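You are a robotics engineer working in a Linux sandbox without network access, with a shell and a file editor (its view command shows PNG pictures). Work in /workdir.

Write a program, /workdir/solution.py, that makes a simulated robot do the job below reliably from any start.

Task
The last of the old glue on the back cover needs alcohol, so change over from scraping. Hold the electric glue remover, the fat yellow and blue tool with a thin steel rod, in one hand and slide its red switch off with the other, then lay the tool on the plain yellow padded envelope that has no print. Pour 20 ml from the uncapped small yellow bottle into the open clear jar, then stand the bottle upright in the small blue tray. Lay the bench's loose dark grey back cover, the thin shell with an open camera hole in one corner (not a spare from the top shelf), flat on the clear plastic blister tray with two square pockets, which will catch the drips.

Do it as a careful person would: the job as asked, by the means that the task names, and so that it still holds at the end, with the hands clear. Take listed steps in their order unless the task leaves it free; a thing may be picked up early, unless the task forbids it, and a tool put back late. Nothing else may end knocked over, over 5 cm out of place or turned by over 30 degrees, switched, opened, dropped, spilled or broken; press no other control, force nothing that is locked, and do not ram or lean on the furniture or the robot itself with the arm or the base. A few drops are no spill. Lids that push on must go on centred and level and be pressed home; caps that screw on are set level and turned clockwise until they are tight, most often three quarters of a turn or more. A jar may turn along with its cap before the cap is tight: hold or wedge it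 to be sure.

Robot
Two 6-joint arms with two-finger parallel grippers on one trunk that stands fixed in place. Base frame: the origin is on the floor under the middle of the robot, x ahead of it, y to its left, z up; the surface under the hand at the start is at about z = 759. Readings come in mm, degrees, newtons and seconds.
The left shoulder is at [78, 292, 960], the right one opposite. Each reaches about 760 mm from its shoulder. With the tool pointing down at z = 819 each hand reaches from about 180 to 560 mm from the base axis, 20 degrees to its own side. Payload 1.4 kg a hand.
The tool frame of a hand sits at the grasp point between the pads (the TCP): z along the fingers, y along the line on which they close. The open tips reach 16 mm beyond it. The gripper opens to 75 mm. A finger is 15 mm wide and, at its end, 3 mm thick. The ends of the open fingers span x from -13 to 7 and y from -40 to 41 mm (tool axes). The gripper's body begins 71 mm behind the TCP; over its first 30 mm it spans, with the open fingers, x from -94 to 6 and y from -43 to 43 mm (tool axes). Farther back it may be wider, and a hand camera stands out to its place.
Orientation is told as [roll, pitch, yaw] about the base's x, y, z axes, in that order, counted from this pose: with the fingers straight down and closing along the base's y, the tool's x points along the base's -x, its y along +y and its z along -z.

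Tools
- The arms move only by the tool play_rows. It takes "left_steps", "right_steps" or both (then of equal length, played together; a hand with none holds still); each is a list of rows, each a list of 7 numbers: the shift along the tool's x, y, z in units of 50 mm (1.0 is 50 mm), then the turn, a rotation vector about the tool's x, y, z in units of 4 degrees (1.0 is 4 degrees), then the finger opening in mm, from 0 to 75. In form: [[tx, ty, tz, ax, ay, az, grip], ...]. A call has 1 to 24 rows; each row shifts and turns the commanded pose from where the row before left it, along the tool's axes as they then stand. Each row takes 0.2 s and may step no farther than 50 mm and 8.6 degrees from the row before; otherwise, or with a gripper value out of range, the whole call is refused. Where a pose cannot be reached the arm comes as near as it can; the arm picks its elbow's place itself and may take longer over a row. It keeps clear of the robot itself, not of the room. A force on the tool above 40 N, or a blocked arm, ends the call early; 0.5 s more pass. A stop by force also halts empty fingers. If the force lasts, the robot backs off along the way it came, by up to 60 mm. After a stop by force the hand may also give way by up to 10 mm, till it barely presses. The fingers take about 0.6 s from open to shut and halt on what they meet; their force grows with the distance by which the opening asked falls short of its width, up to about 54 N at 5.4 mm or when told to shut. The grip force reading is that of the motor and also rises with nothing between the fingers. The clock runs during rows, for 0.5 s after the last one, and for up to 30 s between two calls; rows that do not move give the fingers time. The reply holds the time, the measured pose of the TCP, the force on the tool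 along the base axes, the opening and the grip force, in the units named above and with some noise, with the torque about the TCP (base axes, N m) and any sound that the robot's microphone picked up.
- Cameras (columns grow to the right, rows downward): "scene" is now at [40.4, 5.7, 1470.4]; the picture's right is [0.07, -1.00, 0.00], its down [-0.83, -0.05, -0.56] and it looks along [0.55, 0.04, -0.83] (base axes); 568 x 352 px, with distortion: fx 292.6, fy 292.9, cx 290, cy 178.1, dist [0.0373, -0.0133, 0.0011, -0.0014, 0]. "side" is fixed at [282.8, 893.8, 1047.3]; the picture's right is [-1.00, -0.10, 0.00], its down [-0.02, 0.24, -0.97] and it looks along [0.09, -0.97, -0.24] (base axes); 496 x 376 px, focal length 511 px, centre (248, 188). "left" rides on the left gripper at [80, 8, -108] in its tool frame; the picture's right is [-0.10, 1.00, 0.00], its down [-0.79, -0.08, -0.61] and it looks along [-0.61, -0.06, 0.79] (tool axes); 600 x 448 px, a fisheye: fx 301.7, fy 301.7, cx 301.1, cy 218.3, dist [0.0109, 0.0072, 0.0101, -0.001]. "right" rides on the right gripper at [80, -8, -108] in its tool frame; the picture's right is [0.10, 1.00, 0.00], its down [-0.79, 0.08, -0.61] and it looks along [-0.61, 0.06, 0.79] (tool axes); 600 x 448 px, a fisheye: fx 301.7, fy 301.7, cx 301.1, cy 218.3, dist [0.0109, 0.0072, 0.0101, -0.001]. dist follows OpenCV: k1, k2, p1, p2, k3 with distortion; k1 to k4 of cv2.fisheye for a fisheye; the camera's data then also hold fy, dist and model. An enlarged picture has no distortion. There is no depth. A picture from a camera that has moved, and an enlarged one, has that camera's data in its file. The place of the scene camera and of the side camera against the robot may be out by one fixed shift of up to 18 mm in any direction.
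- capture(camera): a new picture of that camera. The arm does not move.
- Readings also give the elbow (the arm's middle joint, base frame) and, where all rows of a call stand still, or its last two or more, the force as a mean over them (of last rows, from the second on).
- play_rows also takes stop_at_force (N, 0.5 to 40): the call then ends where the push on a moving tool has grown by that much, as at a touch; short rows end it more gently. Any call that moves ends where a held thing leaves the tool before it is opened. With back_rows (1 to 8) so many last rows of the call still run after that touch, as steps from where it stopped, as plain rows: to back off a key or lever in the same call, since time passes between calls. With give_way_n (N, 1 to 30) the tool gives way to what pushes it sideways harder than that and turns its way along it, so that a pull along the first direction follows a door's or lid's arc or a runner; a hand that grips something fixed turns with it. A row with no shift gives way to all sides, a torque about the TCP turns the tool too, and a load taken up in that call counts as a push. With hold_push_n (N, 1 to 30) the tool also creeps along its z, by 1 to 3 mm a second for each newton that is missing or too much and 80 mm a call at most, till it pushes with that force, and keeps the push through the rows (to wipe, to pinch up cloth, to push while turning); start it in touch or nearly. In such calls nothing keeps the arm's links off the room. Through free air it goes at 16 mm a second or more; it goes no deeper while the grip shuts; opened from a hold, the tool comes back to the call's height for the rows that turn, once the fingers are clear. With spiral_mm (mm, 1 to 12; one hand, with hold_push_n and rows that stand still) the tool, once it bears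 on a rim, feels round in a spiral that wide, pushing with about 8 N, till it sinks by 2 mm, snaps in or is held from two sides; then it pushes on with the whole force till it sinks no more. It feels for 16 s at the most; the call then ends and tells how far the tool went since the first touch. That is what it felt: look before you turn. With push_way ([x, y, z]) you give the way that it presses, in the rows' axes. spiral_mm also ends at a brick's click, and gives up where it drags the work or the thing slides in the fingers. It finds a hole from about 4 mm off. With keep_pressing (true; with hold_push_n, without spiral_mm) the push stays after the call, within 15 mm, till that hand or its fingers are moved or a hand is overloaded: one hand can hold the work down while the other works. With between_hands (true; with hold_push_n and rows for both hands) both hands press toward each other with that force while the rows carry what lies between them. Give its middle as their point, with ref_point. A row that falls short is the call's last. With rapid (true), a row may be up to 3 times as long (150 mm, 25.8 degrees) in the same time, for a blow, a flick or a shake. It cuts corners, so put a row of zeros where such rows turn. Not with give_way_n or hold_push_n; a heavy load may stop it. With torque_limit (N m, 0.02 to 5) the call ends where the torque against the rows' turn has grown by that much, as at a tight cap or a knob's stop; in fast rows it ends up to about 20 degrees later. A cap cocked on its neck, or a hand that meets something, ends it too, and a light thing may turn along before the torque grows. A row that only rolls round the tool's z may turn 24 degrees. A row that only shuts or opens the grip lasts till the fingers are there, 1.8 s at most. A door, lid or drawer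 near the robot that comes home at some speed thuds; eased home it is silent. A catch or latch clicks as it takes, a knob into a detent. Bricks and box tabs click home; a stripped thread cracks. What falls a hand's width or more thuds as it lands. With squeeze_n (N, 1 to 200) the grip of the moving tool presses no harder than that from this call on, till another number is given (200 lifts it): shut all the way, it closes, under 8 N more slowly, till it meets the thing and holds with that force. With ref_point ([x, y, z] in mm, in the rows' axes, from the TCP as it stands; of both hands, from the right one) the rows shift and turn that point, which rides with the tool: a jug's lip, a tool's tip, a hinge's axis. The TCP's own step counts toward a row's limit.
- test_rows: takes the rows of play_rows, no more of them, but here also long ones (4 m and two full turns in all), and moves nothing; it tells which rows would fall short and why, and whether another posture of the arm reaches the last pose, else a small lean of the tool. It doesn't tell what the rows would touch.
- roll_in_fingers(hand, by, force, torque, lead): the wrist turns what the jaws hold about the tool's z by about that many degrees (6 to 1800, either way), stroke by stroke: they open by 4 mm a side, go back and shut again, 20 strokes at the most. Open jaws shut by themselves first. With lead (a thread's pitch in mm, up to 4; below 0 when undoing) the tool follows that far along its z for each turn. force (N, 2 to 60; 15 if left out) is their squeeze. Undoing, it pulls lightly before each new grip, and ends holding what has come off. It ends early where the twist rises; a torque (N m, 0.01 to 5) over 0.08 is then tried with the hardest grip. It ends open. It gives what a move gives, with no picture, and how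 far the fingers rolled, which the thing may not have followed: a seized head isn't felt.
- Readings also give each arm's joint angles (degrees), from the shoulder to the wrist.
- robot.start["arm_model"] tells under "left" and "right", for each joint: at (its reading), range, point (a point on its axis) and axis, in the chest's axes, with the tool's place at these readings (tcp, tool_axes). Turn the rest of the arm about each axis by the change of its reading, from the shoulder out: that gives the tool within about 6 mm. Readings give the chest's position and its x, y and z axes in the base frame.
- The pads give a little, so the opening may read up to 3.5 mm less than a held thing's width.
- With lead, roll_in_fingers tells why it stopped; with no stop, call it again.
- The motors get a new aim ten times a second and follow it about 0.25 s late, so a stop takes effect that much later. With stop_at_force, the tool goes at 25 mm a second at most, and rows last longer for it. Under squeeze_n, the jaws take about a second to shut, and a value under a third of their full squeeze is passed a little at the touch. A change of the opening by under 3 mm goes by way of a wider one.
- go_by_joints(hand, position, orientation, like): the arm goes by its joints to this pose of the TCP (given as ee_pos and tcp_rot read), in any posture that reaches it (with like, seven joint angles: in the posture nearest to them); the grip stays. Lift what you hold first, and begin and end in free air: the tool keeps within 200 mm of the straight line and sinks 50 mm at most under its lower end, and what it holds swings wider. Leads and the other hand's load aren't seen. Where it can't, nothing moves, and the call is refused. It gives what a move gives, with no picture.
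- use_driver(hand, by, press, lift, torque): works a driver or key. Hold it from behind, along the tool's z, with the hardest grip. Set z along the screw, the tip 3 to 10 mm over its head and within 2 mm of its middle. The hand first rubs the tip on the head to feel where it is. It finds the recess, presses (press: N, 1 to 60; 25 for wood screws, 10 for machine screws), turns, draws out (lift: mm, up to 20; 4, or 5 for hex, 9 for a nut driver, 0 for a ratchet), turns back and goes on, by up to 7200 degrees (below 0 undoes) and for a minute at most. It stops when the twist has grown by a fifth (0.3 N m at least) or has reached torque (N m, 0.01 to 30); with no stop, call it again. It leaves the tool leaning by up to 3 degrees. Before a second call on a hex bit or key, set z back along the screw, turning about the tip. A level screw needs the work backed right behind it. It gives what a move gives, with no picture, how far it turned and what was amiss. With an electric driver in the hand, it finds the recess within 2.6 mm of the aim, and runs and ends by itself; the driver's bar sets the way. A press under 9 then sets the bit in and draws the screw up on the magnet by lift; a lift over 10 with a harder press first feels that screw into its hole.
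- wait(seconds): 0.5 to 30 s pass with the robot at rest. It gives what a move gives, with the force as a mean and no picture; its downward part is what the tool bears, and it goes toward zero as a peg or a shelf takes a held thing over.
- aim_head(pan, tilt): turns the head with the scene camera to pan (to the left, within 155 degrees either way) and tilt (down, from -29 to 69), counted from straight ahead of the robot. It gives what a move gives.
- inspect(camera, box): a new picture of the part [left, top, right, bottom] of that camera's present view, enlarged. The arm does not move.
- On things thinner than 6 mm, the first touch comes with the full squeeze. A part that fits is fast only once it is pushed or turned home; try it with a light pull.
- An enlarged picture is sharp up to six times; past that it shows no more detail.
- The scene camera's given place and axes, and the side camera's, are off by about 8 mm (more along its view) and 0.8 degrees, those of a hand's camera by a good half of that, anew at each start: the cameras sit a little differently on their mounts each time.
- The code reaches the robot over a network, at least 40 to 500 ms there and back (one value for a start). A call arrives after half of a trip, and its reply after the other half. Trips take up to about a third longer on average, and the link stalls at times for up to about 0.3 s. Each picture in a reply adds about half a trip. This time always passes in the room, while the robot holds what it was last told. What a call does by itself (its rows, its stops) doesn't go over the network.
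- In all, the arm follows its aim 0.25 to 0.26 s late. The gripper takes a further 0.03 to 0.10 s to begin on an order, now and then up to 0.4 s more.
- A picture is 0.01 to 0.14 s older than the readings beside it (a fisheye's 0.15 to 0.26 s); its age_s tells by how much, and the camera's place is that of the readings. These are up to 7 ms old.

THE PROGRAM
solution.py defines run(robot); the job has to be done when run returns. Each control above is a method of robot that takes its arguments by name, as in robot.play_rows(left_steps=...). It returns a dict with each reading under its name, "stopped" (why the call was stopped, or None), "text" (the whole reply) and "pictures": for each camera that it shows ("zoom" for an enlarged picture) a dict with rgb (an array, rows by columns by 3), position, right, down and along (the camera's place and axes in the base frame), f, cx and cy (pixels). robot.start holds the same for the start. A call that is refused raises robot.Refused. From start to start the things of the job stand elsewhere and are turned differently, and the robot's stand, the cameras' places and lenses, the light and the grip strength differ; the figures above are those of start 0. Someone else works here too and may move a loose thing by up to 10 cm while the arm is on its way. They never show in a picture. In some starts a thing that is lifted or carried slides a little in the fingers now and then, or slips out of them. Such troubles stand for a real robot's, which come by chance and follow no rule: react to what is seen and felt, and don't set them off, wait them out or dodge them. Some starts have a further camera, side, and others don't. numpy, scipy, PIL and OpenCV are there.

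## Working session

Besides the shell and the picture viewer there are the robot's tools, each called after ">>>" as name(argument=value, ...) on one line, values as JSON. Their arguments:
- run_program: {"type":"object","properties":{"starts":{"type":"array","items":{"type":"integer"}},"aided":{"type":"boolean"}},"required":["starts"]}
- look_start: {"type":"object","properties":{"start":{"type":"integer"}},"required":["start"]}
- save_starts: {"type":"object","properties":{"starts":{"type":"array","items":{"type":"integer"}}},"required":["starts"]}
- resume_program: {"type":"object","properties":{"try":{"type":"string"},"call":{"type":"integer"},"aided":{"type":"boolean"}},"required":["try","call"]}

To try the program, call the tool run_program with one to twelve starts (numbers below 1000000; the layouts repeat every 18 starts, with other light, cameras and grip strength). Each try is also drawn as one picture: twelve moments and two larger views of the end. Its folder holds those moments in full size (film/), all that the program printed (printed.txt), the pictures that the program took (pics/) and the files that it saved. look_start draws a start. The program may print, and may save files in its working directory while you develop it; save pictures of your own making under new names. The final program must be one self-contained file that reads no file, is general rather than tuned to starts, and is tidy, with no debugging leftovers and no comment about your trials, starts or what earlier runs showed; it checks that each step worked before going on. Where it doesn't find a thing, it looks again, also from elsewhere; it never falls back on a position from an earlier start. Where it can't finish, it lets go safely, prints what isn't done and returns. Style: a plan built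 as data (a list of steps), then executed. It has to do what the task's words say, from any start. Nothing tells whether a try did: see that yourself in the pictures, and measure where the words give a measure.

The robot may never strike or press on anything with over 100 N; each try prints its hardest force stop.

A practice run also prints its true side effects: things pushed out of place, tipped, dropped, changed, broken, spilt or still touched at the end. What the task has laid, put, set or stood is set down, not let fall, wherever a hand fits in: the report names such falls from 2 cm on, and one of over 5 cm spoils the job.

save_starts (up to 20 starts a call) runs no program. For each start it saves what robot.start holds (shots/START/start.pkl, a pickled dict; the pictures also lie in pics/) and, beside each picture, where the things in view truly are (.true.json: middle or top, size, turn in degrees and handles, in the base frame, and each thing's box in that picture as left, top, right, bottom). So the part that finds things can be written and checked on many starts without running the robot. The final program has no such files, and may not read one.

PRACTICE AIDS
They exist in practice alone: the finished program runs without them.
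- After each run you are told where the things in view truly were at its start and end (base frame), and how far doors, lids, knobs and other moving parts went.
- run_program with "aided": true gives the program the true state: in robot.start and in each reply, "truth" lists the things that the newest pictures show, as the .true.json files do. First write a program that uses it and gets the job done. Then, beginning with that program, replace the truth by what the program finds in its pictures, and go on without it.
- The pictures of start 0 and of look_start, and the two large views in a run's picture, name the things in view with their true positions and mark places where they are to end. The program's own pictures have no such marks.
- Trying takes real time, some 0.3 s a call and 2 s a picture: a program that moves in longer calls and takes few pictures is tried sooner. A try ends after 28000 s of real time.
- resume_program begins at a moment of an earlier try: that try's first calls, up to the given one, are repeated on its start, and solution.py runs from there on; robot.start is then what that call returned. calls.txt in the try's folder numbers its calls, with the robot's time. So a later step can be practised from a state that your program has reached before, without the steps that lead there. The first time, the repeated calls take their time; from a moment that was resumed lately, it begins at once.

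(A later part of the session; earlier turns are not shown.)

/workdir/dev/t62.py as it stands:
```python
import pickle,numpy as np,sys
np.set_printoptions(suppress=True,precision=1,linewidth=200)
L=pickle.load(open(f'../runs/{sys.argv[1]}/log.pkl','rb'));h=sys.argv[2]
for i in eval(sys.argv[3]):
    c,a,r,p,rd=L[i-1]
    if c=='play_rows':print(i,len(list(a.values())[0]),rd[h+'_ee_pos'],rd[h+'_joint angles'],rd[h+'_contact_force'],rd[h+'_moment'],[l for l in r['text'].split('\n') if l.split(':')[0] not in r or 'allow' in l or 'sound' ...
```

```bash
cd /workdir/dev; grep "mv l" ../runs/022_start57/log.txt | awk '$1>180 && $1<275' | cut -c1-140 | awk 'NR<12||NR%3==0'; python3 t62.py 022_start57 left "range(185,265)" | cut -c1-200 | awk 'NR<12||NR%4==0'
```

```text
183    mv l tilt_by 1 at [378.6 209.4 842.7] lag [-3.5 -0.2 -1.9] [ 0.1  1.2 -0.7] F [-3.1, 5.3, 0.6] w 34.3 54.5 t 276.0
187    mv l tilt_by 1 at [379.3 209.5 843.6] lag [-2.8 -0.2 -0.8] [-0.3  1.  -0.9] F [-1.2, 2.0, 0.1] w 34.3 54.4 t 279.1
191    mv l tilt_by 1 at [378.5 210.4 841.5] lag [-3.6  0.6 -2.8] [ 0.2  1.8 -1. ] F [-1.1, 3.7, -1.3] w 34.3 54.3 t 282.3
195    mv l advance 1 at [377.7 211.1 841.6] lag [-4.2  0.6 -4.5] [ 0.5  2.  -1.1] F [1.1, 1.3, 0.6] w 34.3 54.3 t 285.5
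196    mv l tilt_by 1 at [378.1 212.2 844.1] lag [-3.8  1.7 -1.8] [ 0.4  1.5 -1.2] F [-2.8, 5.4, 0.4] w 34.3 54.4 t 286.4
200    mv l tilt_by 1 at [379.5 212.4 843.3] lag [-2.4  2.  -2.5] [ 0.1  1.6 -1.2] F [-3.7, 5.5, 0.6] w 34.3 53.9 t 289.5
204    mv l tilt_by 1 at [379.1 212.1 843.3] lag [-2.7  1.8 -2.3] [-1.2  1.8 -1.3] F [-0.9, 3.9, 0.0] w 34.3 54.7 t 292.6
208    mv l tilt_by 1 at [379.9 212.7 843.5] lag [-1.9  2.5 -1.9] [-1.4  2.  -1.4] F [-0.4, 5.0, 0.4] w 34.3 54.3 t 295.8
212    mv l tilt_by 1 at [380.  213.6 842.7] lag [-1.8  3.5 -2.6] [-1.2  2.1 -1.5] F [0.6, 0.5, -1.6] w 34.3 54.0 t 298.9
216    mv l tilt_by 1 at [380.  213.2 842.7] lag [-1.8  3.3 -3.3] [-2.7  2.2 -1.5] F [-0.6, 2.5, -0.1] w 34.3 54.4 t 301.9
218    mv l tilt_by 1 at [380.8 214.2 844.3] lag [-1.   4.5 -2.9] [-2.7  2.  -1.6] F [-1.4, 4.2, 0.1] w 34.3 54.1 t 303.3
220    mv l tilt_by 1 at [380.8 214.5 845.2] lag [-1.   5.  -3.1] [-2.4  2.2 -1.8] F [0.4, 1.7, -0.5] w 34.3 53.6 t 304.6
232    mv l tilt_by 1 at [381.9 215.9 847.3] lag [ 0.1  7.  -3.3] [-3.4  2.5 -2. ] F [-0.1, 4.5, 0.9] w 34.3 54.2 t 313.0
244    mv l tilt_by 1 at [382.7 215.6 848.8] lag [ 1.   7.1 -3.2] [-3.6  2.7 -2.2] F [-1.0, 3.4, 0.9] w 34.3 54.4 t 321.4
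250    mv l tilt_by 3 at [383.7 215.  843.2] lag [ 1.9  4.7 -2.5] [-3.6  0.8 -1.3] F [-0.3, -1.9, -0.9] w 34.3 54.2 t 325.5
256    mv l tilt_by 1 at [383.1 214.8 847.9] lag [ 1.4  6.1 -3.4] [-3.4  2.5 -2.1] F [0.4, 4.6, 0.4] w 34.3 54.2 t 332.1
264    mv l tilt_by 1 at [383.2 215.3 849.2] lag [ 1.5  7.  -3.2] [-3.7  2.5 -2.3] F [0.6, 2.7, 0.9] w 34.3 53.9 t 337.2
187 1 [379.3, 209.5, 843.6] [32.8, 8.8, 0.0, 138.9, 17.0, 137.8, 116.1] [-1.2, 2.0, 0.1] [0.01, 0.1, -0.08] ["left joints allow a turn about the tool's z of: [90.0, 0.0]"]
191 1 [378.5, 210.4, 841.5] [33.3, 10.0, 0.0, 138.2, 18.1, 139.2, 116.1] [-1.1, 3.7, -1.3] [0.03, 0.15, -0.14] ["left joints allow a turn about the tool's z of: [90.0, 0.0]"]
195 1 [377.7, 211.1, 841.6] [33.4, 10.0, 0.0, 138.2, 18.4, 139.3, 116.1] [1.1, 1.3, 0.6] [0.03, 0.19, -0.13] ["left joints allow a turn about the tool's z of: [90.0, 0.0]"]
196 1 [378.1, 212.2, 844.1] [33.8, 10.0, 0.0, 138.1, 18.6, 140.9, 116.0] [-2.8, 5.4, 0.4] [0.02, 0.13, -0.18] ["left joints allow a turn about the tool's z of: [80.0, 0.0]"]
200 1 [379.5, 212.4, 843.3] [34.1, 10.9, 0.0, 137.5, 18.9, 142.0, 116.0] [-3.7, 5.5, 0.6] [-0.04, 0.16, -0.11] ["left joints allow a turn about the tool's z of: [80.0, 0.0]"]
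204 1 [379.1, 212.1, 843.3] [34.2, 11.0, 0.0, 137.5, 19.1, 142.0, 116.0] [-0.9, 3.9, 0.0] [0.03, 0.11, -0.12] ["left joints allow a turn about the tool's z of: [80.0, 0.0]"]
208 1 [379.9, 212.7, 843.5] [34.5, 11.7, 0.0, 136.9, 19.7, 143.2, 115.9] [-0.4, 5.0, 0.4] [0.02, 0.15, -0.13] ["left joints allow a turn about the tool's z of: [80.0, 0.0]"]
212 1 [380.0, 213.6, 842.7] [35.0, 12.5, 0.0, 136.6, 19.9, 144.6, 115.8] [0.6, 0.5, -1.6] [0.09, 0.12, -0.07] ["left joints allow a turn about the tool's z of: [70.0, 0.0]"]
216 1 [380.0, 213.2, 842.7] [35.0, 12.6, 0.0, 136.6, 19.9, 144.6, 115.8] [-0.6, 2.5, -0.1] [0.03, 0.13, -0.07] ["left joints allow a turn about the tool's z of: [70.0, 0.0]"]
218 1 [380.8, 214.2, 844.3] [35.4, 13.0, 0.0, 136.2, 20.4, 146.0, 115.8] [-1.4, 4.2, 0.1] [0.05, 0.04, -0.09] ["left joints allow a turn about the tool's z of: [70.0, 0.0]"]
220 1 [380.8, 214.5, 845.2] [35.9, 13.8, 0.0, 135.6, 21.3, 147.4, 115.7] [0.4, 1.7, -0.5] [0.08, 0.26, -0.2] ["left joints allow a turn about the tool's z of: [60.0, 0.0]"]
222 1 [381.6, 215.4, 846.1] [36.1, 14.1, 0.0, 135.3, 21.7, 148.4, 115.6] [0.2, 4.3, 1.2] [0.07, 0.2, -0.15] ["left joints allow a turn about the tool's z of: [60.0, 0.0]"]
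242 1 [382.8, 215.6, 848.0] [36.6, 15.2, 0.0, 134.1, 23.2, 150.4, 115.5] [0.1, 4.4, 0.1] [0.12, 0.23, -0.15] ["left joints allow a turn about the tool's z of: [50.0, 0.0]"]
250 3 [383.7, 215.0, 843.2] [32.3, 9.6, 0.0, 139.4, 14.4, 139.9, 113.8] [-0.3, -1.9, -0.9] [0.08, 0.0, 0.03] ["left joints allow a turn about the tool's z of: [100.0, 0.0]"]
258 1 [383.3, 215.0, 848.3] [36.6, 15.1, 0.0, 134.1, 23.0, 150.3, 115.5] [0.7, 4.6, 0.1] [0.07, 0.19, -0.13] ["left joints allow a turn about the tool's z of: [50.0, 0.0]"]
```

```bash
cd /workdir/dev; wc -l a_geom.py b_arm.py c_vision.py d_shapes.py e_job.py f_plan.py; cat mk.sh; cat b_arm.py
```

```text
   74 a_geom.py
  178 b_arm.py
  292 c_vision.py
   67 d_shapes.py
  643 e_job.py
   54 f_plan.py
 1308 total
cd /workdir/dev; cat a_geom.py b_arm.py c_vision.py d_shapes.py e_job.py ${1:-f_plan.py} ${2-dbg.py} > ../solution.py; python -m pyflakes ../solution.py 2>/dev/null | grep -v redefinition; python -c "import ast;ast.parse(open('../solution.py').read())"


# ---------------------------------------------------------------- arms

UPPER_ARM, FOREARM, CRANK, WRIST_LINK = 264.0, 252.2, 13.76, 74.0
WRIST = np.array([-44.0, 0.0, -166.4])      # where the last two joint axes meet, tool frame
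LIMITS = np.array([(-80, -40, 26, -85, -76, -115), (80, 120, 168, 85, 76, 115)])
PLATFORM_FRONT, PLATFORM_TOP = 172.0, 872.0    # with the margin that the arms keep from it
DEEPEST = 28.0                              # how far below its expected height a surface is felt for
FINGER = np.array([(5, 16, 3), (-6, 16, 3), (-20, -3, 6), (-35, -22, 9), (-48, -35, 16), (-60, -45, 20),
                   (-77, -52, 25), (-94, -55, 26), (-94, -68, 26), (-44, -68, 26), (6, -68, 26),
                   (6, -55, 26), (6, -38, 17), (6, -18, 8), (6, 0, 5)], float)    # x, z, thickness


def hand_spheres(opening, side):
    """The gripper as rows of x, y, z, radius in the tool frame."""
    rows = [(x, s * (opening / 2 + t * outer), z, 0) for x, z, t in FINGER for s in (-1, 1) for outer in (0, 1)]
    rows += [(x, y, z, 0) for x in (6, -19, -44, -69, -94) for y in (-43, -21, 0, 21, 43) for z in (-72, -90)]
    rows += [(-44, 0, -105, 31), (-44, 0, -135, 31), (-44, 0, -166, 42), (-84, 0, -100, 16),
             (80, 8 * side, -108, 18), (50, 6 * side, -110, 8), (20, 4 * side, -112, 8)]
    return np.array(rows, float)


class Arm:
    def __init__(self, link, name):
        self.link, self.name = link, name
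        self.side = 1 if name == "left" else -1
        self.shoulder = np.array(link.reading["chest position"]) + [60, 300 * self.side, 0]
        self.bias = np.eye(4)                # the hand's true turn against its reading, as the camera shows it
        self.aim = self.pose
        self.opening = 75.0

    @property
    def pose(self):
        reading = self.link.reading
        roll, pitch, yaw = reading[self.name + "_tcp_rot"]
        return shift(*reading[self.name + "_ee_pos"]) @ turn(z=yaw) @ turn(y=pitch) @ turn(x=roll) @ DOWN @ self.bias

    @property
    def width(self):
        return self.link.reading[self.name + "_gripper_width"]

    @property
    def squeeze(self):
        return self.link.reading[self.name + "_finger_force"]

    def level_by(self, seen):
        """Correct the hand's tilt by a thing that is known to stand level; returns the thing's corrected pose."""
        before = self.pose
        correction = inv(before) @ put(turn(*np.degrees(np.cross(seen[:3, 2], [0, 0, 1]))) @ before, place(before))
        self.bias, self.aim = self.bias @ correction, self.aim @ correction
        return upright(self.pose @ inv(before) @ seen)

    def joints(self, poses):
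        """Joint angles with the elbow up: azimuth, shoulder, elbow, wrist pitch, wrist swing, roll."""
        poses = poses @ inv(self.bias)
        x, z = poses[..., :3, 0], poses[..., :3, 2]
        way = place(poses) + poses[..., :3, :3] @ WRIST - self.shoulder
        out = unit(way * [1, 1, 0])
        across = np.cross([0, 0, 1], out)
        pitch = np.arctan2((z * out).sum(-1), z[..., 2]) % (2 * np.pi)
        swing = np.arcsin(np.clip((z * across).sum(-1), -1, 1))
        plain = np.cos(pitch)[..., None] * out - np.sin(pitch)[..., None] * [0, 0, 1]
        roll = np.arctan2((np.cross(plain, x) * z).sum(-1), (plain * x).sum(-1))
        reach = (way * out).sum(-1) - 20 - WRIST_LINK * np.sin(pitch)
        rise = way[..., 2] - WRIST_LINK * np.cos(pitch)
        bend = np.arccos(np.clip((reach ** 2 + rise ** 2 - UPPER_ARM ** 2 - FOREARM ** 2)
                                 / (2 * UPPER_ARM * FOREARM), -1, 1))
        upper = np.arctan2(reach, rise) - np.arctan2(FOREARM * np.sin(bend), UPPER_ARM + FOREARM * np.cos(bend))
        elbow = bend + np.radians(CRANK)
        azimuth = np.arctan2(out[..., 1], out[..., 0])
        return np.degrees(np.stack([azimuth, upper, elbow, pitch - upper - elbow, swing, roll], -1))

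    def forward(self, q):
        pose = shift(*self.shoulder) @ turn(z=q[0]) @ shift(x=20) @ turn(y=q[1]) @ shift(z=UPPER_ARM)
        pose = pose @ turn(y=q[2] - CRANK) @ shift(z=FOREARM) @ turn(y=q[3] + CRANK) @ shift(z=WRIST_LINK)
        return pose @ turn(x=-q[4]) @ turn(z=q[5]) @ shift(*-WRIST) @ self.bias

    def slack(self, poses):
        """Degrees left to the nearest joint limit; those of a nearly straight elbow give little reach."""
        q = self.joints(np.asarray(poses))
        return np.minimum((q - LIMITS[0]) * [1, 1, 0.5, 1, 1, 1], LIMITS[1] - q).min(-1)

    def spheres(self, poses, own):
        """Centres (poses x n x 3) and radii: the hand's own, the wrist's motor, the elbow's bulge, the forearm (5)."""
        q = np.radians(self.joints(poses))
        out = np.stack([np.cos(q[:, 0]), np.sin(q[:, 0]), 0 * q[:, 0]], -1)

        def along(angle, length, above=0):
            sin, cos = np.sin(angle)[:, None], np.cos(angle)[:, None]
            return (length * sin - above * cos) * out + (length * cos + above * sin) * [0, 0, 1]
        elbow, fore = self.shoulder + 20 * out + along(q[:, 1], UPPER_ARM), q[:, 1] + q[:, 2] - np.radians(CRANK)
        links = [along(fore, FOREARM) + along(q[:, 1:4].sum(1), WRIST_LINK, 66), along(fore, 32, 50)]
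        links = elbow[:, None] + np.stack(links + [along(fore, k * FOREARM / 4) for k in range(5)], 1)
        return np.concatenate([carry(poses, own[:, :3]), links], 1), np.r_[own[:, 3], 38, 78, 55, 50, 47, 45, 50]

    def body_gaps(self, spheres):
        """For each pose of the spheres, the least gap from hand and load to the robot's platform or the upper arm."""
        centres, radii, upper = spheres[0][:, :-7], spheres[1][:-7], spheres[0][:, -5:-4] - self.shoulder
        platform = np.maximum(centres[..., 0] - PLATFORM_FRONT, centres[..., 2] - PLATFORM_TOP)
        share = ((centres - self.shoulder) * upper).sum(-1, keepdims=True) / (upper ** 2).sum(-1, keepdims=True)
        beside = norm(centres - self.shoulder - share.clip(0, 1) * upper, axis=-1) - 73
        return (np.minimum(platform, beside) - radii).min(1)

    def arc(self, start, end, step):
        """Poses along the way by joints from start to end, without the start."""
        first, last = np.clip(self.joints(np.array([start, end])), *LIMITS)
        count = int(max(norm(place(end) - place(start)) / step, abs(last - first).max() / step * 5)) + 1
        return [self.forward(first + (last - first) * k / count) for k in range(1, count + 1)]

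    def follow(self, path, opening=None, **options):
        """Play the poses, one a row. Returns False where the arm was stopped or fell short."""
        if opening is not None:
            self.opening = float(opening)
        path = [pose for before, after in zip([self.aim, *path], path) for pose in straight(before, after, 48, 8.4)]
        for first in range(0, len(path), 24):
            rows = []
            for pose in path[first:first + 24]:
                step, self.aim = self.bias @ inv(self.aim) @ pose @ inv(self.bias), pose
                rows.append([*map(float, place(step) / 50), *map(float, turning(step) / 4), self.opening])
            reply = self.link.call("play_rows", **{self.name + "_steps": rows}, **options)
            if reply["stopped"] or "short" in reply["text"]:
                self.aim = self.pose
                return False
        return True

    def move(self, goal, step=20.0, **options):
        return self.follow(straight(self.aim, goal, step, step / 3), **options)

    def grip(self, opening, **options):
        self.follow([self.aim] * 3, opening, **options)

    def toward(self, goal, share):
        """The aim that takes the hand this share of the way from where it reads to the goal."""
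        gap, angle = place(goal) - place(self.pose), turning(goal @ inv(self.pose))
        return put(turn(*share * angle) @ self.aim, place(self.aim) + share * gap)

    def settle(self, goal, within=1.5, step=15.0, tries=6):
        """Go to the goal and take out what the soft joints leave between it and the reading."""
        for _ in range(tries):
            if norm(place(goal) - place(self.pose)) < within and norm(turning(goal @ inv(self.pose))) < 0.6 * within:
                break
            if not self.move(self.toward(goal, 0.9), step) or norm(place(self.aim) - place(self.pose)) > 22:
                break
        return norm(place(goal) - place(self.pose)) < 3 * within + 2

    def lower(self, goal, press=4.0):
        """Sink in short steps until the hand rests on something; returns how far above the goal that is.

        It rests when so many mm of asked way are lost. Sticking joints lose some too, so it takes more at the
        outset and high above the goal.
        """
        height, lost, moving = self.pose[2, 3] - goal[2, 3], 0.0, False
        for _ in range(40):
            if height < -DEEPEST or lost >= (press + np.clip(0.7 * (height - 3), 0, 15) if moving else 22):
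                break
            step, aim = np.clip(height / 2.5, 2.0, 10.0), self.toward(goal, 0.6 * (height > 3))
            if not self.move(shift(z=self.aim[2, 3] - aim[2, 3] - step) @ aim, 6):
                break
            sunk = height - (self.pose[2, 3] - goal[2, 3])
            height, moving = height - sunk, moving or sunk > 0.6 * step
            lost = lost + step - sunk if sunk < 0.4 * step else 0.0
        return height


class Link:
    """The robot and its newest readings."""

    def __init__(self, robot):
        self.robot, self.reading = robot, dict(robot.start)

    def call(self, control, **arguments):
        try:
            reply = getattr(self.robot, control)(**arguments)
        except self.robot.Refused as refusal:
            raise Trouble(f"{control} was refused: {refusal}")
        self.reading.update(reply)
        return reply
```

```bash
cd /workdir/dev; sed -n 1,420p e_job.py
```

```text
# ---------------------------------------------------------------- how each thing is handled

ROUND = [turn(z=yaw) for yaw in range(0, 360, 10)]
OBSTACLES = ("jar", "bottle", "tray", "cap", "tool")
GENTLE, FIRM = 15, 200      # squeeze in N; a round thing that slips from a firm grip is shot away
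Grip = namedtuple("Grip", "pose width opening squeeze near flaw")
GRIPS = {   # the TCP's pose in the thing's frame, width held, opening before, squeeze, height of the last look, demerit
    "tool": [Grip(shift(-28, 0, 20) @ downward(0, lean), 35, 52, GENTLE, 28, rank / 40)
             for rank, lean in enumerate((35, 30, 25, 40, 20, 45))],
    "bottle": [Grip(shift(z=53) @ downward(0, -33), 35, 75, GENTLE, 35, 0)],
    "cover": [Grip(shift(x, 51) @ downward(yaw, lean) @ shift(z=-16), width, width + 20, FIRM, 22,
                   flaw + abs(lean) / 150)      # across the strip on either side of the camera hole
              for x, width, flaw in ((17, 38, 0), (-33.5, 6, 0.5)) for lean in (0, 12, -12, 24, -24)
              for yaw in (90, -90)],
}
Support = namedtuple("Support", "rests leeway")
SUPPORTS = {    # the poses in which a thing may lie on it, best first; how far off the middle (x, y) it may end
    "envelope": Support([turn(z=way + skew) @ shift(-12, 0, 3) for skew in (0, 15, -15) for way in (90, -90)],
                        (25, 50)),
    "tray": Support([shift(z=2) @ pose for pose in ROUND], (21, 9)),
    "blister": Support([turn(z=way + skew) @ shift(z=4) for skew in (0, 10, -10) for way in (0, 180)], (16, 20)),
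}
SWITCH_FRONT, SWITCH_BACK, SWITCH_TRAVEL = 4.0, -4.0, 6.0       # along the glue remover, while it is on
LAMP = (-36.5, 0, 25)
POURS = [(way, spin) for spin in (40, -40, 25, -25, 0) for way in range(0, 360, 15)]
POUR_TILTS = (0, 45, 70, 95)
MOUTH = np.array([0.0, 0.0, 95.0])      # of the bottle
SWELL = 0.6                             # ml by which the stirred surface reads too high while the stream runs
GUSH = 2.0                              # ml that come at once when the stream starts afresh


def pouring(way, spin, tilt):
    """The bottle's pose in the jar's frame, tilted with its lip so far short of the middle as the stream carries."""
    lip = SHAPES["jar"].height + np.interp(tilt, (0, 30, 45, 60, 85), (125, 100, 72, 46, 24))
    return turn(z=way) @ shift(-13, 0, lip) @ turn(y=tilt) @ shift(-9) @ shift(*-MOUTH) @ turn(z=180 + spin)


def halfway(vantage, goal):
    """A pose on the way down from the vantage to the goal."""
    return shift(*0.55 * (place(vantage) - place(goal))[:2], 68) @ goal


def gaps_between(first, second):
    """For each pose of the first set of spheres, the least gap to any pose of the second."""
    (centres, radii), (others, sizes) = first, second
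    gaps = cdist(centres.reshape(-1, 3), others.reshape(-1, 3)) - np.tile(sizes, len(others))
    return (gaps.min(1).reshape(len(centres), -1) - radii).min(1)


# ---------------------------------------------------------------- moving and looking

class Bench:
    """Knows where the things are, finds them, and moves the hands among them."""

    def __init__(self, robot):
        self.link = Link(robot)
        self.arms = [Arm(self.link, name) for name in ("left", "right")]
        self.cameras = {arm: Camera(self.link, arm.name, robot.start["pictures"][arm.name], arm) for arm in self.arms}
        self.scene = None
        self.things, self.shapes = {}, dict(SHAPES)     # by name: its pose, and what it looks like at present
        self.missing, self.fallen = set(), set()        # names of what was searched for in vain, or left the hand
        self.held = self.hand = None                    # what is held, and by which arm
        self.grip = self.seat = None                    # how it is held, and its pose in the tool frame

    def other(self, arm):
        return self.arms[arm is self.arms[0]]

    def bulk(self, arm, opened=False):
        """The hand and what it holds, as rows of x, y, z, radius in the tool frame; opened, as when it lets go."""
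        if arm is not self.hand:
            return hand_spheres(arm.opening, arm.side)
        points = carry(self.seat, SHAPES[self.held].bulk)
        hand = hand_spheres(self.grip.opening if opened else self.grip.width, arm.side)
        return np.vstack([hand, np.c_[points, np.zeros(len(points))]])

    def gaps(self, name, spheres):
        """For each pose of the spheres, the least gap to the thing."""
        (centres, radii), foot = spheres, place(self.things[name])
        out = norm(centres[..., :2] - foot[:2], axis=-1) - self.shapes[name].radius
        up = centres[..., 2] - foot[2] - self.shapes[name].height
        return (np.where((out > 0) & (up > 0), np.hypot(out, up), np.maximum(out, up)) - radii).min(1)

    def room(self, arm, spheres, spare=None):
        """For each pose of the arm's spheres, the least gap to the things; one to the robot itself counts double."""
        names = set(OBSTACLES) & set(self.things) - {spare, self.held}
        return np.min([2 * arm.body_gaps(spheres)] + [self.gaps(name, spheres) for name in names], 0)

    def ease(self, arm, ways, spare=None, opened=False):
        """For each way (a row of poses): 1 if it is well within reach and clear of things, below 0 if it is not."""
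        poses = np.reshape(ways, (-1, 4, 4))
        room = self.room(arm, arm.spheres(poses, self.bulk(arm, opened)), spare)
        return np.minimum(arm.slack(poses) / 12, room / 30).reshape(len(ways), -1).min(1).clip(max=1)

    def access(self, arm, goals, name):
        """The ease of coming down on each of the goals at the thing."""
        return self.ease(arm, [[goal, shift(z=50) @ goal] for goal in goals], name, opened=True)

    def among_best(self, arm, goal, goals, name):
        ease = self.access(arm, [goal, *goals], name)
        return ease[0] > min(ease.max() - 0.2, 0.7)

    def choose(self, arm, goals, name):
        """The index of the best goal at the thing; of many, one that leaves the wrist near its middle."""
        cost = abs(arm.joints(np.array(goals))[:, 3:]).max(1) if len(goals) > 12 else 20 * np.arange(len(goals))
        return (self.access(arm, goals, name) - cost / 1000).argmax()

    def check_way(self, arm, goal, name):
        if self.access(arm, [goal], name)[0] < -0.2:
            raise Trouble(f"there is no clear way to the {name} within reach")

    def clearance(self, arm, poses):
        """For each pose of the hand, the room that it has from the things, the robot's body and the other arm."""
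        other, spheres = self.other(arm), arm.spheres(np.array(poses), self.bulk(arm))
        beside = gaps_between(spheres, other.spheres(other.pose[None], self.bulk(other)))
        return np.minimum(self.room(arm, spheres), 1.5 * (beside - 18))

    def route(self, arm, goal):
        """Up (and out or aside, if the robot's body or the other arm is near), across, and down to the goal."""
        own, step, routes = self.bulk(arm), 25 if arm is self.hand else 40, []
        heights = (130, 170, 210, 90, 0) if norm(place(goal) - place(arm.aim)) > 90 else (0, 130)
        for (out, aside), height in product(((0, 0), (70, 0), (0, 70), (40, 130)), heights):
            rises = [TABLE + height - (carry(pose, own[:, :3])[:, 2] - own[:, 3]).min() for pose in (arm.aim, goal)]
            tops = [shift(out, aside * arm.side, max(rise, 0)) @ pose for rise, pose in zip(rises, (arm.aim, goal))]
            stops = [arm.aim] + [top for top, end in zip(tops, (arm.aim, goal)) if not np.allclose(top, end)] + [goal]
            route = [pose for start, end in zip(stops, stops[1:]) for pose in arm.arc(start, end, step)]
            routes.append((min(self.clearance(arm, route).min(), 30) - (out + aside) / 20, route))
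            if routes[-1][0] >= 30:
                break
        return max(routes, key=lambda item: item[0])[1]

    def travel(self, arm, goal):
        """Go to the goal; where the arm is stopped, back off to where there is more room and try once more."""
        for _ in range(2):
            if arm.follow(self.route(arm, goal)):
                return
            retreats = [shift(*way) @ arm.aim for way in product((0, -40, 40), (0, -40, 40), (10, 40))]
            arm.move(retreats[np.minimum(self.clearance(arm, retreats), 6 * arm.slack(retreats)).argmax()])
        raise Trouble(f"the {arm.name} arm was stopped on its way")

    def park(self, *arms):
        for arm in arms:
            goal = shift(260, 470 * arm.side, 985) @ downward(10 * arm.side)
            if norm(place(goal) - place(arm.aim)) > 20:
                self.travel(arm, goal)

    def blockers(self, arm, load=True):
        """What hides a part of the hand camera's picture, as groups of points in the tool frame."""
        fingers = hand_spheres(arm.width, arm.side)[:4 * len(FINGER), :3]
        groups = [fingers[fingers[:, 1] * s > 0] for s in (-1, 1)]
        groups.append(np.array([(x, y, -70) for x in (6, -94) for y in (-43, 43)], float))
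        return groups + ([carry(self.seat, SHAPES[self.held].points)] if load and arm is self.hand else [])

    def view(self, arm, points, margin, load=True):
        view = self.cameras[arm].view(points, margin)
        for group in self.blockers(arm, load):
            view.hide(carry(arm.pose, group))
        return view

    def outline(self, name):
        return carry(self.things[name], self.shapes[name].points)

    def prepare(self):
        """Move the hands out of the picture, find where their cameras sit by the fingers, and find the things."""
        self.park(*self.arms)
        for arm, camera in self.cameras.items():
            shape, view = fingertips(arm.width), camera.view(carry(arm.pose, area(130, 130, 0)))
            seen = max((shape.fit(view, arm.pose @ shift(*offset), (6, 6, 6, 0.4, 0.4, 0.4))
                        for offset in product((-8, 0, 8), repeat=3)), key=lambda pose: shape.rank(view, pose))
            if shape.merit(view, seen) > 0.75:
                camera.seat = inv(seen) @ camera.pose
        self.link.call("aim_head", pan=0, tilt=58)
        self.scene = Camera(self.link, "scene", self.link.call("capture", camera="scene")["pictures"]["scene"])
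        self.scene.view(area(200, 700, TABLE, 380))
        self.survey(list(SHAPES))

    def match(self, name, view, *search, floor=(TABLE, 60)):
        """The thing's best pose in the view, its merit and its shape; a fallen glue remover may lie any way up."""
        shapes = TOOL_SHAPES.values() if name == "tool" and name in self.fallen else [self.shapes[name]]
        return max(((*shape.find(view, *search, floor=floor), shape) for shape in shapes), key=lambda item: item[1])

    def survey(self, names):
        """Look for the things on the whole bench with the scene camera."""
        view = stitched([self.scene.view(area(330, 390, TABLE, x, y)) for x in (310, 620) for y in (-340, 20, 380)])
        for name in SHAPES:
            if name in names:
                pose, merit, shape = self.match(name, view, shift(450, 30, TABLE), (320, 500), 180, (0,))
                if merit > 0.5:
                    self.things[name], self.shapes[name] = view.at_height(pose, TABLE), shape
            if name in ("envelope", "tool") and name in self.things and name != self.held:
                view.hide(self.outline(name))

    def sweep(self, name):
        """Look for the thing on the whole bench with the cameras of the free hands."""
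        for arm in (arm for arm in self.arms if arm is not self.hand):
            self.park(self.other(arm))
            for x, y in ((330, 330), (480, 330), (480, 80), (330, 80)):
                self.travel(arm, shift(x, y * arm.side, 990) @ downward(0, -15))
                self.things[name] = shift(x, y * arm.side, TABLE)
                if self.spot(arm, name, 170, least=0.75):
                    return self.park(arm)
                del self.things[name]
        self.missing.add(name)

    def need(self, *names):
        """Search for those of the things whose place is not known."""
        for name in names:
            if name not in self.things and name not in self.missing:
                self.park(*self.arms)
                self.survey([name])
                if name not in self.things:
                    self.sweep(name)
            if name not in self.things:
                raise Trouble(f"the {name} is not to be seen")

    def spot(self, arm, name, reach, swing=180, least=0.65, behind=None):
        """Look for the thing from where the hand is, and note where it stands.

        A thing that is partly behind another one does not show its height and tilt well, so these are kept.
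        """
        view = self.view(arm, self.outline(name), reach)
        if behind not in (None, self.held):
            view.hide(self.outline(behind))
        floor = (self.things[name][2, 3], 30) if behind else (TABLE, 60)
        pose, merit, shape = self.match(name, view, self.things[name], reach, swing, floor=floor)
        if merit < least or pose[2, 2] < 0.95 or abs(pose[2, 3] - TABLE) > 45:
            return False
        if behind and merit < 0.9:
            pose = view.at_height(pose, floor[0])
        elif merit > 0.75 and not behind:
            pose = arm.level_by(pose)
        self.things[name], self.shapes[name] = upright(pose), shape
        return True

    def vantages(self, arm, name, goal):
        """Poses above the goal from which the hand's camera sees the whole thing at a slant, best first."""
        back, aside, camera = unit(goal[:3, 0] * [1, 1, 0]), goal[:3, 1], self.cameras[arm]
        poses = np.array([shift(*x * back + y * aside + [0, 0, up]) @ goal @ turn(y=nod)
                          for up in (90, 130) for nod in (0, -20, 20) for x in (0, 50, -50, 100)
                          for y in (0, 60, -60, 110, -110, 160, -160)])
        seen = camera.share_seen(poses, self.outline(name), self.blockers(arm)).clip(max=0.92)
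        slant = norm(unit(place(poses @ camera.seat) - place(self.things[name]))[:, :2], axis=1).clip(max=0.35)
        lowest = arm.spheres(poses, self.bulk(arm))[0][..., 2].min(1)
        far = norm(place(poses) - place(goal), axis=1) + 200 * norm(poses[:, :3, 2] - goal[:3, 2], axis=1)
        ways_down = [[halfway(pose, goal)] for pose in poses]
        ease = np.minimum(self.ease(arm, poses[:, None]), self.ease(arm, ways_down, name)).clip(max=0.7)
        score = 3 * seen + 1.5 * slant + 2 * ease + ramp(lowest - TABLE, 0, 110) - far / 600
        return poses[np.argsort(-score)]

    def look(self, arm, name, goal):
        """Find the thing with the hand's camera: nearby, farther around, then from elsewhere.

        Where the hand will come near the jar, the jar's place is measured too.
        """
        vantages = self.vantages(arm, name, goal)
        elsewhere = vantages[norm(place(vantages) - place(vantages[0]), axis=1) > 70]
        for vantage in (vantages[0], elsewhere[0]):
            self.travel(arm, vantage)
            if self.spot(arm, name, 45) or self.spot(arm, name, 130):
                hand = arm.spheres(goal[None], self.bulk(arm))
                if name != "jar" and "jar" in self.things and self.gaps("jar", hand)[0] < 90:
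                    self.spot(arm, "jar", 60, least=0.7, behind=name)
                return
        del self.things[name]
        raise Trouble(f"the {name} is not where it was seen")

    def check_hold(self):
        """Measure how the held thing sits in the fingers; raises where it has left them."""
        arm, name, shape = self.hand, self.held, SHAPES[self.held]
        guess = arm.pose @ self.seat
        if not 0.4 * self.grip.width < arm.width < self.grip.width + 12 or arm.squeeze < GENTLE / 3:
            self.things[name] = put(upright(guess), [*place(guess)[:2], TABLE])
            self.held = self.hand = None
            self.fallen.add(name)
            arm.grip(75)
            raise Trouble(f"the {name} is not in the hand")
        if name == "bottle":    # seen from its mouth, before the fingers; only the outline's size tells how far it is
            view, depths = self.cameras[arm].view(carry(guess, shape.points), 15), (-10, 0, 10)
        else:
            view, depths = self.view(arm, carry(guess, shape.points), 15, load=False), (0,)
        ray = unit(place(guess) - place(view.pose))
        fits = [shape.fit(view, shift(*ray * depth) @ guess, (4, 4, 4, 5, 5, 5)) for depth in depths]
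        if max(shape.rank(view, pose) for pose in fits) < 1.1:
            fits.append(shape.find(view, guess, 25, 20)[0])
        pose = max(fits, key=lambda pose: shape.rank(view, pose))
        if shape.merit(view, pose) > 0.6:
            self.seat = inv(arm.pose) @ pose


class Gauge:
    """Reads the level in the jar from the side, through the camera of a hand at rest."""
    shape, arc = jar_shape(front_arc(28.05, 3)), dotted(front_arc(JAR_RADIUS, 0))

    def __init__(self, camera, jar):
        eye = place(inv(jar) @ camera.pose)
        self.camera, self.jar = camera, jar @ turn(z=np.degrees(np.arctan2(eye[1], eye[0])))
        self.level = FIRST_LEVEL
        self.jar, self.sharpness = self.search(self.view())

    def view(self):
        return self.camera.view(carry(self.jar, self.shape.points), 10)

    def search(self, view):
        """The jar's best pose and its sharpness; the double wall allows near misses, so there are many starts."""
        ray = place(self.jar) - place(view.pose)
        fits = [self.shape.fit(view, shift(*ray * depth) @ self.jar @ shift(0, y, z), (30, 30, 20, 3, 3, 0.1), 1.5)
                for depth in (-0.04, 0, 0.04) for y in (-1, 1) for z in (-2, 0, 2)]
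        return max(((pose, self.shape.sharpness(view, pose)) for pose in fits), key=lambda item: item[1])

    def track(self, view):
        """Follow the jar as the hand creeps. The pouring hand may hide its rim, so only a far better fit ousts it."""
        jar = self.shape.fit(view, self.jar, (1, 1, 1, 0.2, 0.2, 0.1), 1.0)
        sharpness = self.shape.sharpness(view, jar)
        if sharpness < max(0.85 * self.sharpness, 0.34):
            fresh, self.sharpness = self.search(view)
            if self.sharpness > 1.2 * sharpness:
                return fresh
        return jar

    def read(self):
        """The volume in ml up to the clearest level line on the jar's near wall."""
        for _ in range(3):
            view = self.view()
            jar, heights = self.track(view), np.arange(self.level - 2.5, 54, 0.1)
            dots = np.vstack([self.arc + [0, 0, z, 0, 0, 0] for z in heights])
            strength = view.profiles(np.c_[carry(jar, dots[:, :3]), dots[:, 3:] @ jar[:3, :3].T], np.zeros(1))[0]
            strength = strength.reshape(len(heights), -1).mean(1)
            if strength.max() > 0.3 and self.shape.sharpness(view, jar) > 0.25:
                top = (strength - 0.85 * strength.max()).clip(min=0) * (abs(heights - heights[strength.argmax()]) < 0.7)
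                self.jar, self.level = jar, top @ heights / top.sum()
                return np.pi * JAR_RADIUS ** 2 * self.level / 1000
        raise Trouble("the level in the jar cannot be read")


# ---------------------------------------------------------------- the steps

class Job(Bench):
    def __init__(self, robot):
        super().__init__(robot)
        self.tried = Counter()          # how often each grip of each thing was tried
        self.first_volumes = []         # read in the jar before any pouring

    def stances(self, name):
        """The poses that the thing may be taken to have: a round one has many."""
        return self.things[name] @ np.array(ROUND[:1] if SHAPES[name].turns else ROUND)

    def like(self, name, expected):
        """The thing's pose; if it is round, turned as expected."""
        return self.things[name] if SHAPES[name].turns else put(expected, place(self.things[name]))

    def grip_merits(self, name, target):
        """For each arm and grip: how well the thing can be taken and used with it, even if it nods in the fingers."""
        uses = [[[shift(z=up) @ pose for up in (0, 50)] for pose in poses]
                for poses in (self.stances(name), [self.things[target] @ rest for rest in SUPPORTS[target].rests])]
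        if name == "bottle":
            uses.append([[self.things["jar"] @ pouring(*pour, tilt) for tilt in POUR_TILTS] for pour in POURS])
        merits = {}
        for (index, grip), arm in product(enumerate(GRIPS[name]), self.arms):
            ease = [np.mean([self.ease(arm, np.array(ways) @ grip.pose @ turn(y=nod), name) for nod in (-7, 0, 7)], 0)
                    .max() for ways in uses]
            merits[arm, index] = min(ease) + sum(ease) / 4 - grip.flaw - 0.3 * self.tried[name, arm, index]
        return merits

    def approach(self, name, target):
        """Choose arm and grip, and look at the thing from above. Returns them with the thing's pose."""
        for _ in range(6):
            merits = self.grip_merits(name, target)
            arm, index = max(merits, key=merits.get)
            self.park(self.other(arm))
            arm.opening, grip = GRIPS[name][index].opening, GRIPS[name][index].pose
            expected = self.stances(name)[self.choose(arm, self.stances(name) @ grip, name)]
            self.look(arm, name, expected @ grip)
            found, merits = inv(expected) @ self.like(name, expected), self.grip_merits(name, target)
            if self.shapes[name] is not SHAPES[name]:
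                self.roll_back(arm, grip)
            elif (norm(place(found)) < 45 and abs(heading(found)) < 20
                  and merits[arm, index] > max(merits.values()) - 0.4
                  and self.among_best(arm, expected @ found @ grip, self.stances(name) @ grip, name)):
                self.tried[name, arm, index] += 1
                self.check_way(arm, expected @ found @ grip, name)
                return arm, GRIPS[name][index], expected
        raise Trouble(f"the {name} does not lie ready to be taken")

    def take(self, name, target):
        """Pick the thing up so that it can later be set down on the target."""
        self.need(name, target, *["jar"] * (name == "bottle"))
        arm, grip, stance = self.approach(name, target)
        for up, reach in ((70, 25), (grip.near, 12)):
            for _ in range(3):
                stance = self.like(name, stance)
                arm.settle(shift(z=up) @ stance @ grip.pose, 2.5, 25)
                if not (self.spot(arm, name, reach, 10) or up > grip.near and self.spot(arm, name, 110, 20)):
                    raise Trouble(f"the {name} is no longer where it was seen")
                if norm(place(self.things[name]) - place(stance)) < 20:
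                    break
        stance = self.like(name, stance)
        arm.settle(shift(z=grip.near - 6) @ stance @ grip.pose)
        if not (arm.lower(stance @ grip.pose) < 14 if name == "cover" else arm.settle(stance @ grip.pose, 1.5, 8)):
            arm.move(shift(z=70) @ arm.aim)
            raise Trouble(f"the fingers did not get round the {name}")
        self.held, self.hand, self.grip, self.seat = name, arm, grip, inv(arm.pose) @ stance
        self.fallen.discard(name)
        arm.grip(0, squeeze_n=grip.squeeze)
        for up, step in ((25, 6), (50, 15)):
            arm.move(shift(z=up) @ arm.aim, step)
            self.check_hold()

    def roll_back(self, arm, grip):
        """Nudge the glue remover, which lies on its side, with the shut fingers so that its switch comes up."""
        def tip(y, z):
            return self.things["tool"] @ put(grip, (-20, y, z)) @ shift(z=-16)
        arm.settle(tip(0, 80), 3, 25)
        self.spot(arm, "tool", 20, 10)
        way = np.sign(next(roll for roll, shape in TOOL_SHAPES.items() if shape is self.shapes["tool"]))
        arm.grip(0)
        for y, z in ((-31, 50), (-31, 22), (4, 22), (-6, 70)):
            arm.settle(tip(way * y, z), 2, 6)
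        self.things["tool"] = self.things["tool"] @ shift(y=20 * way)
```

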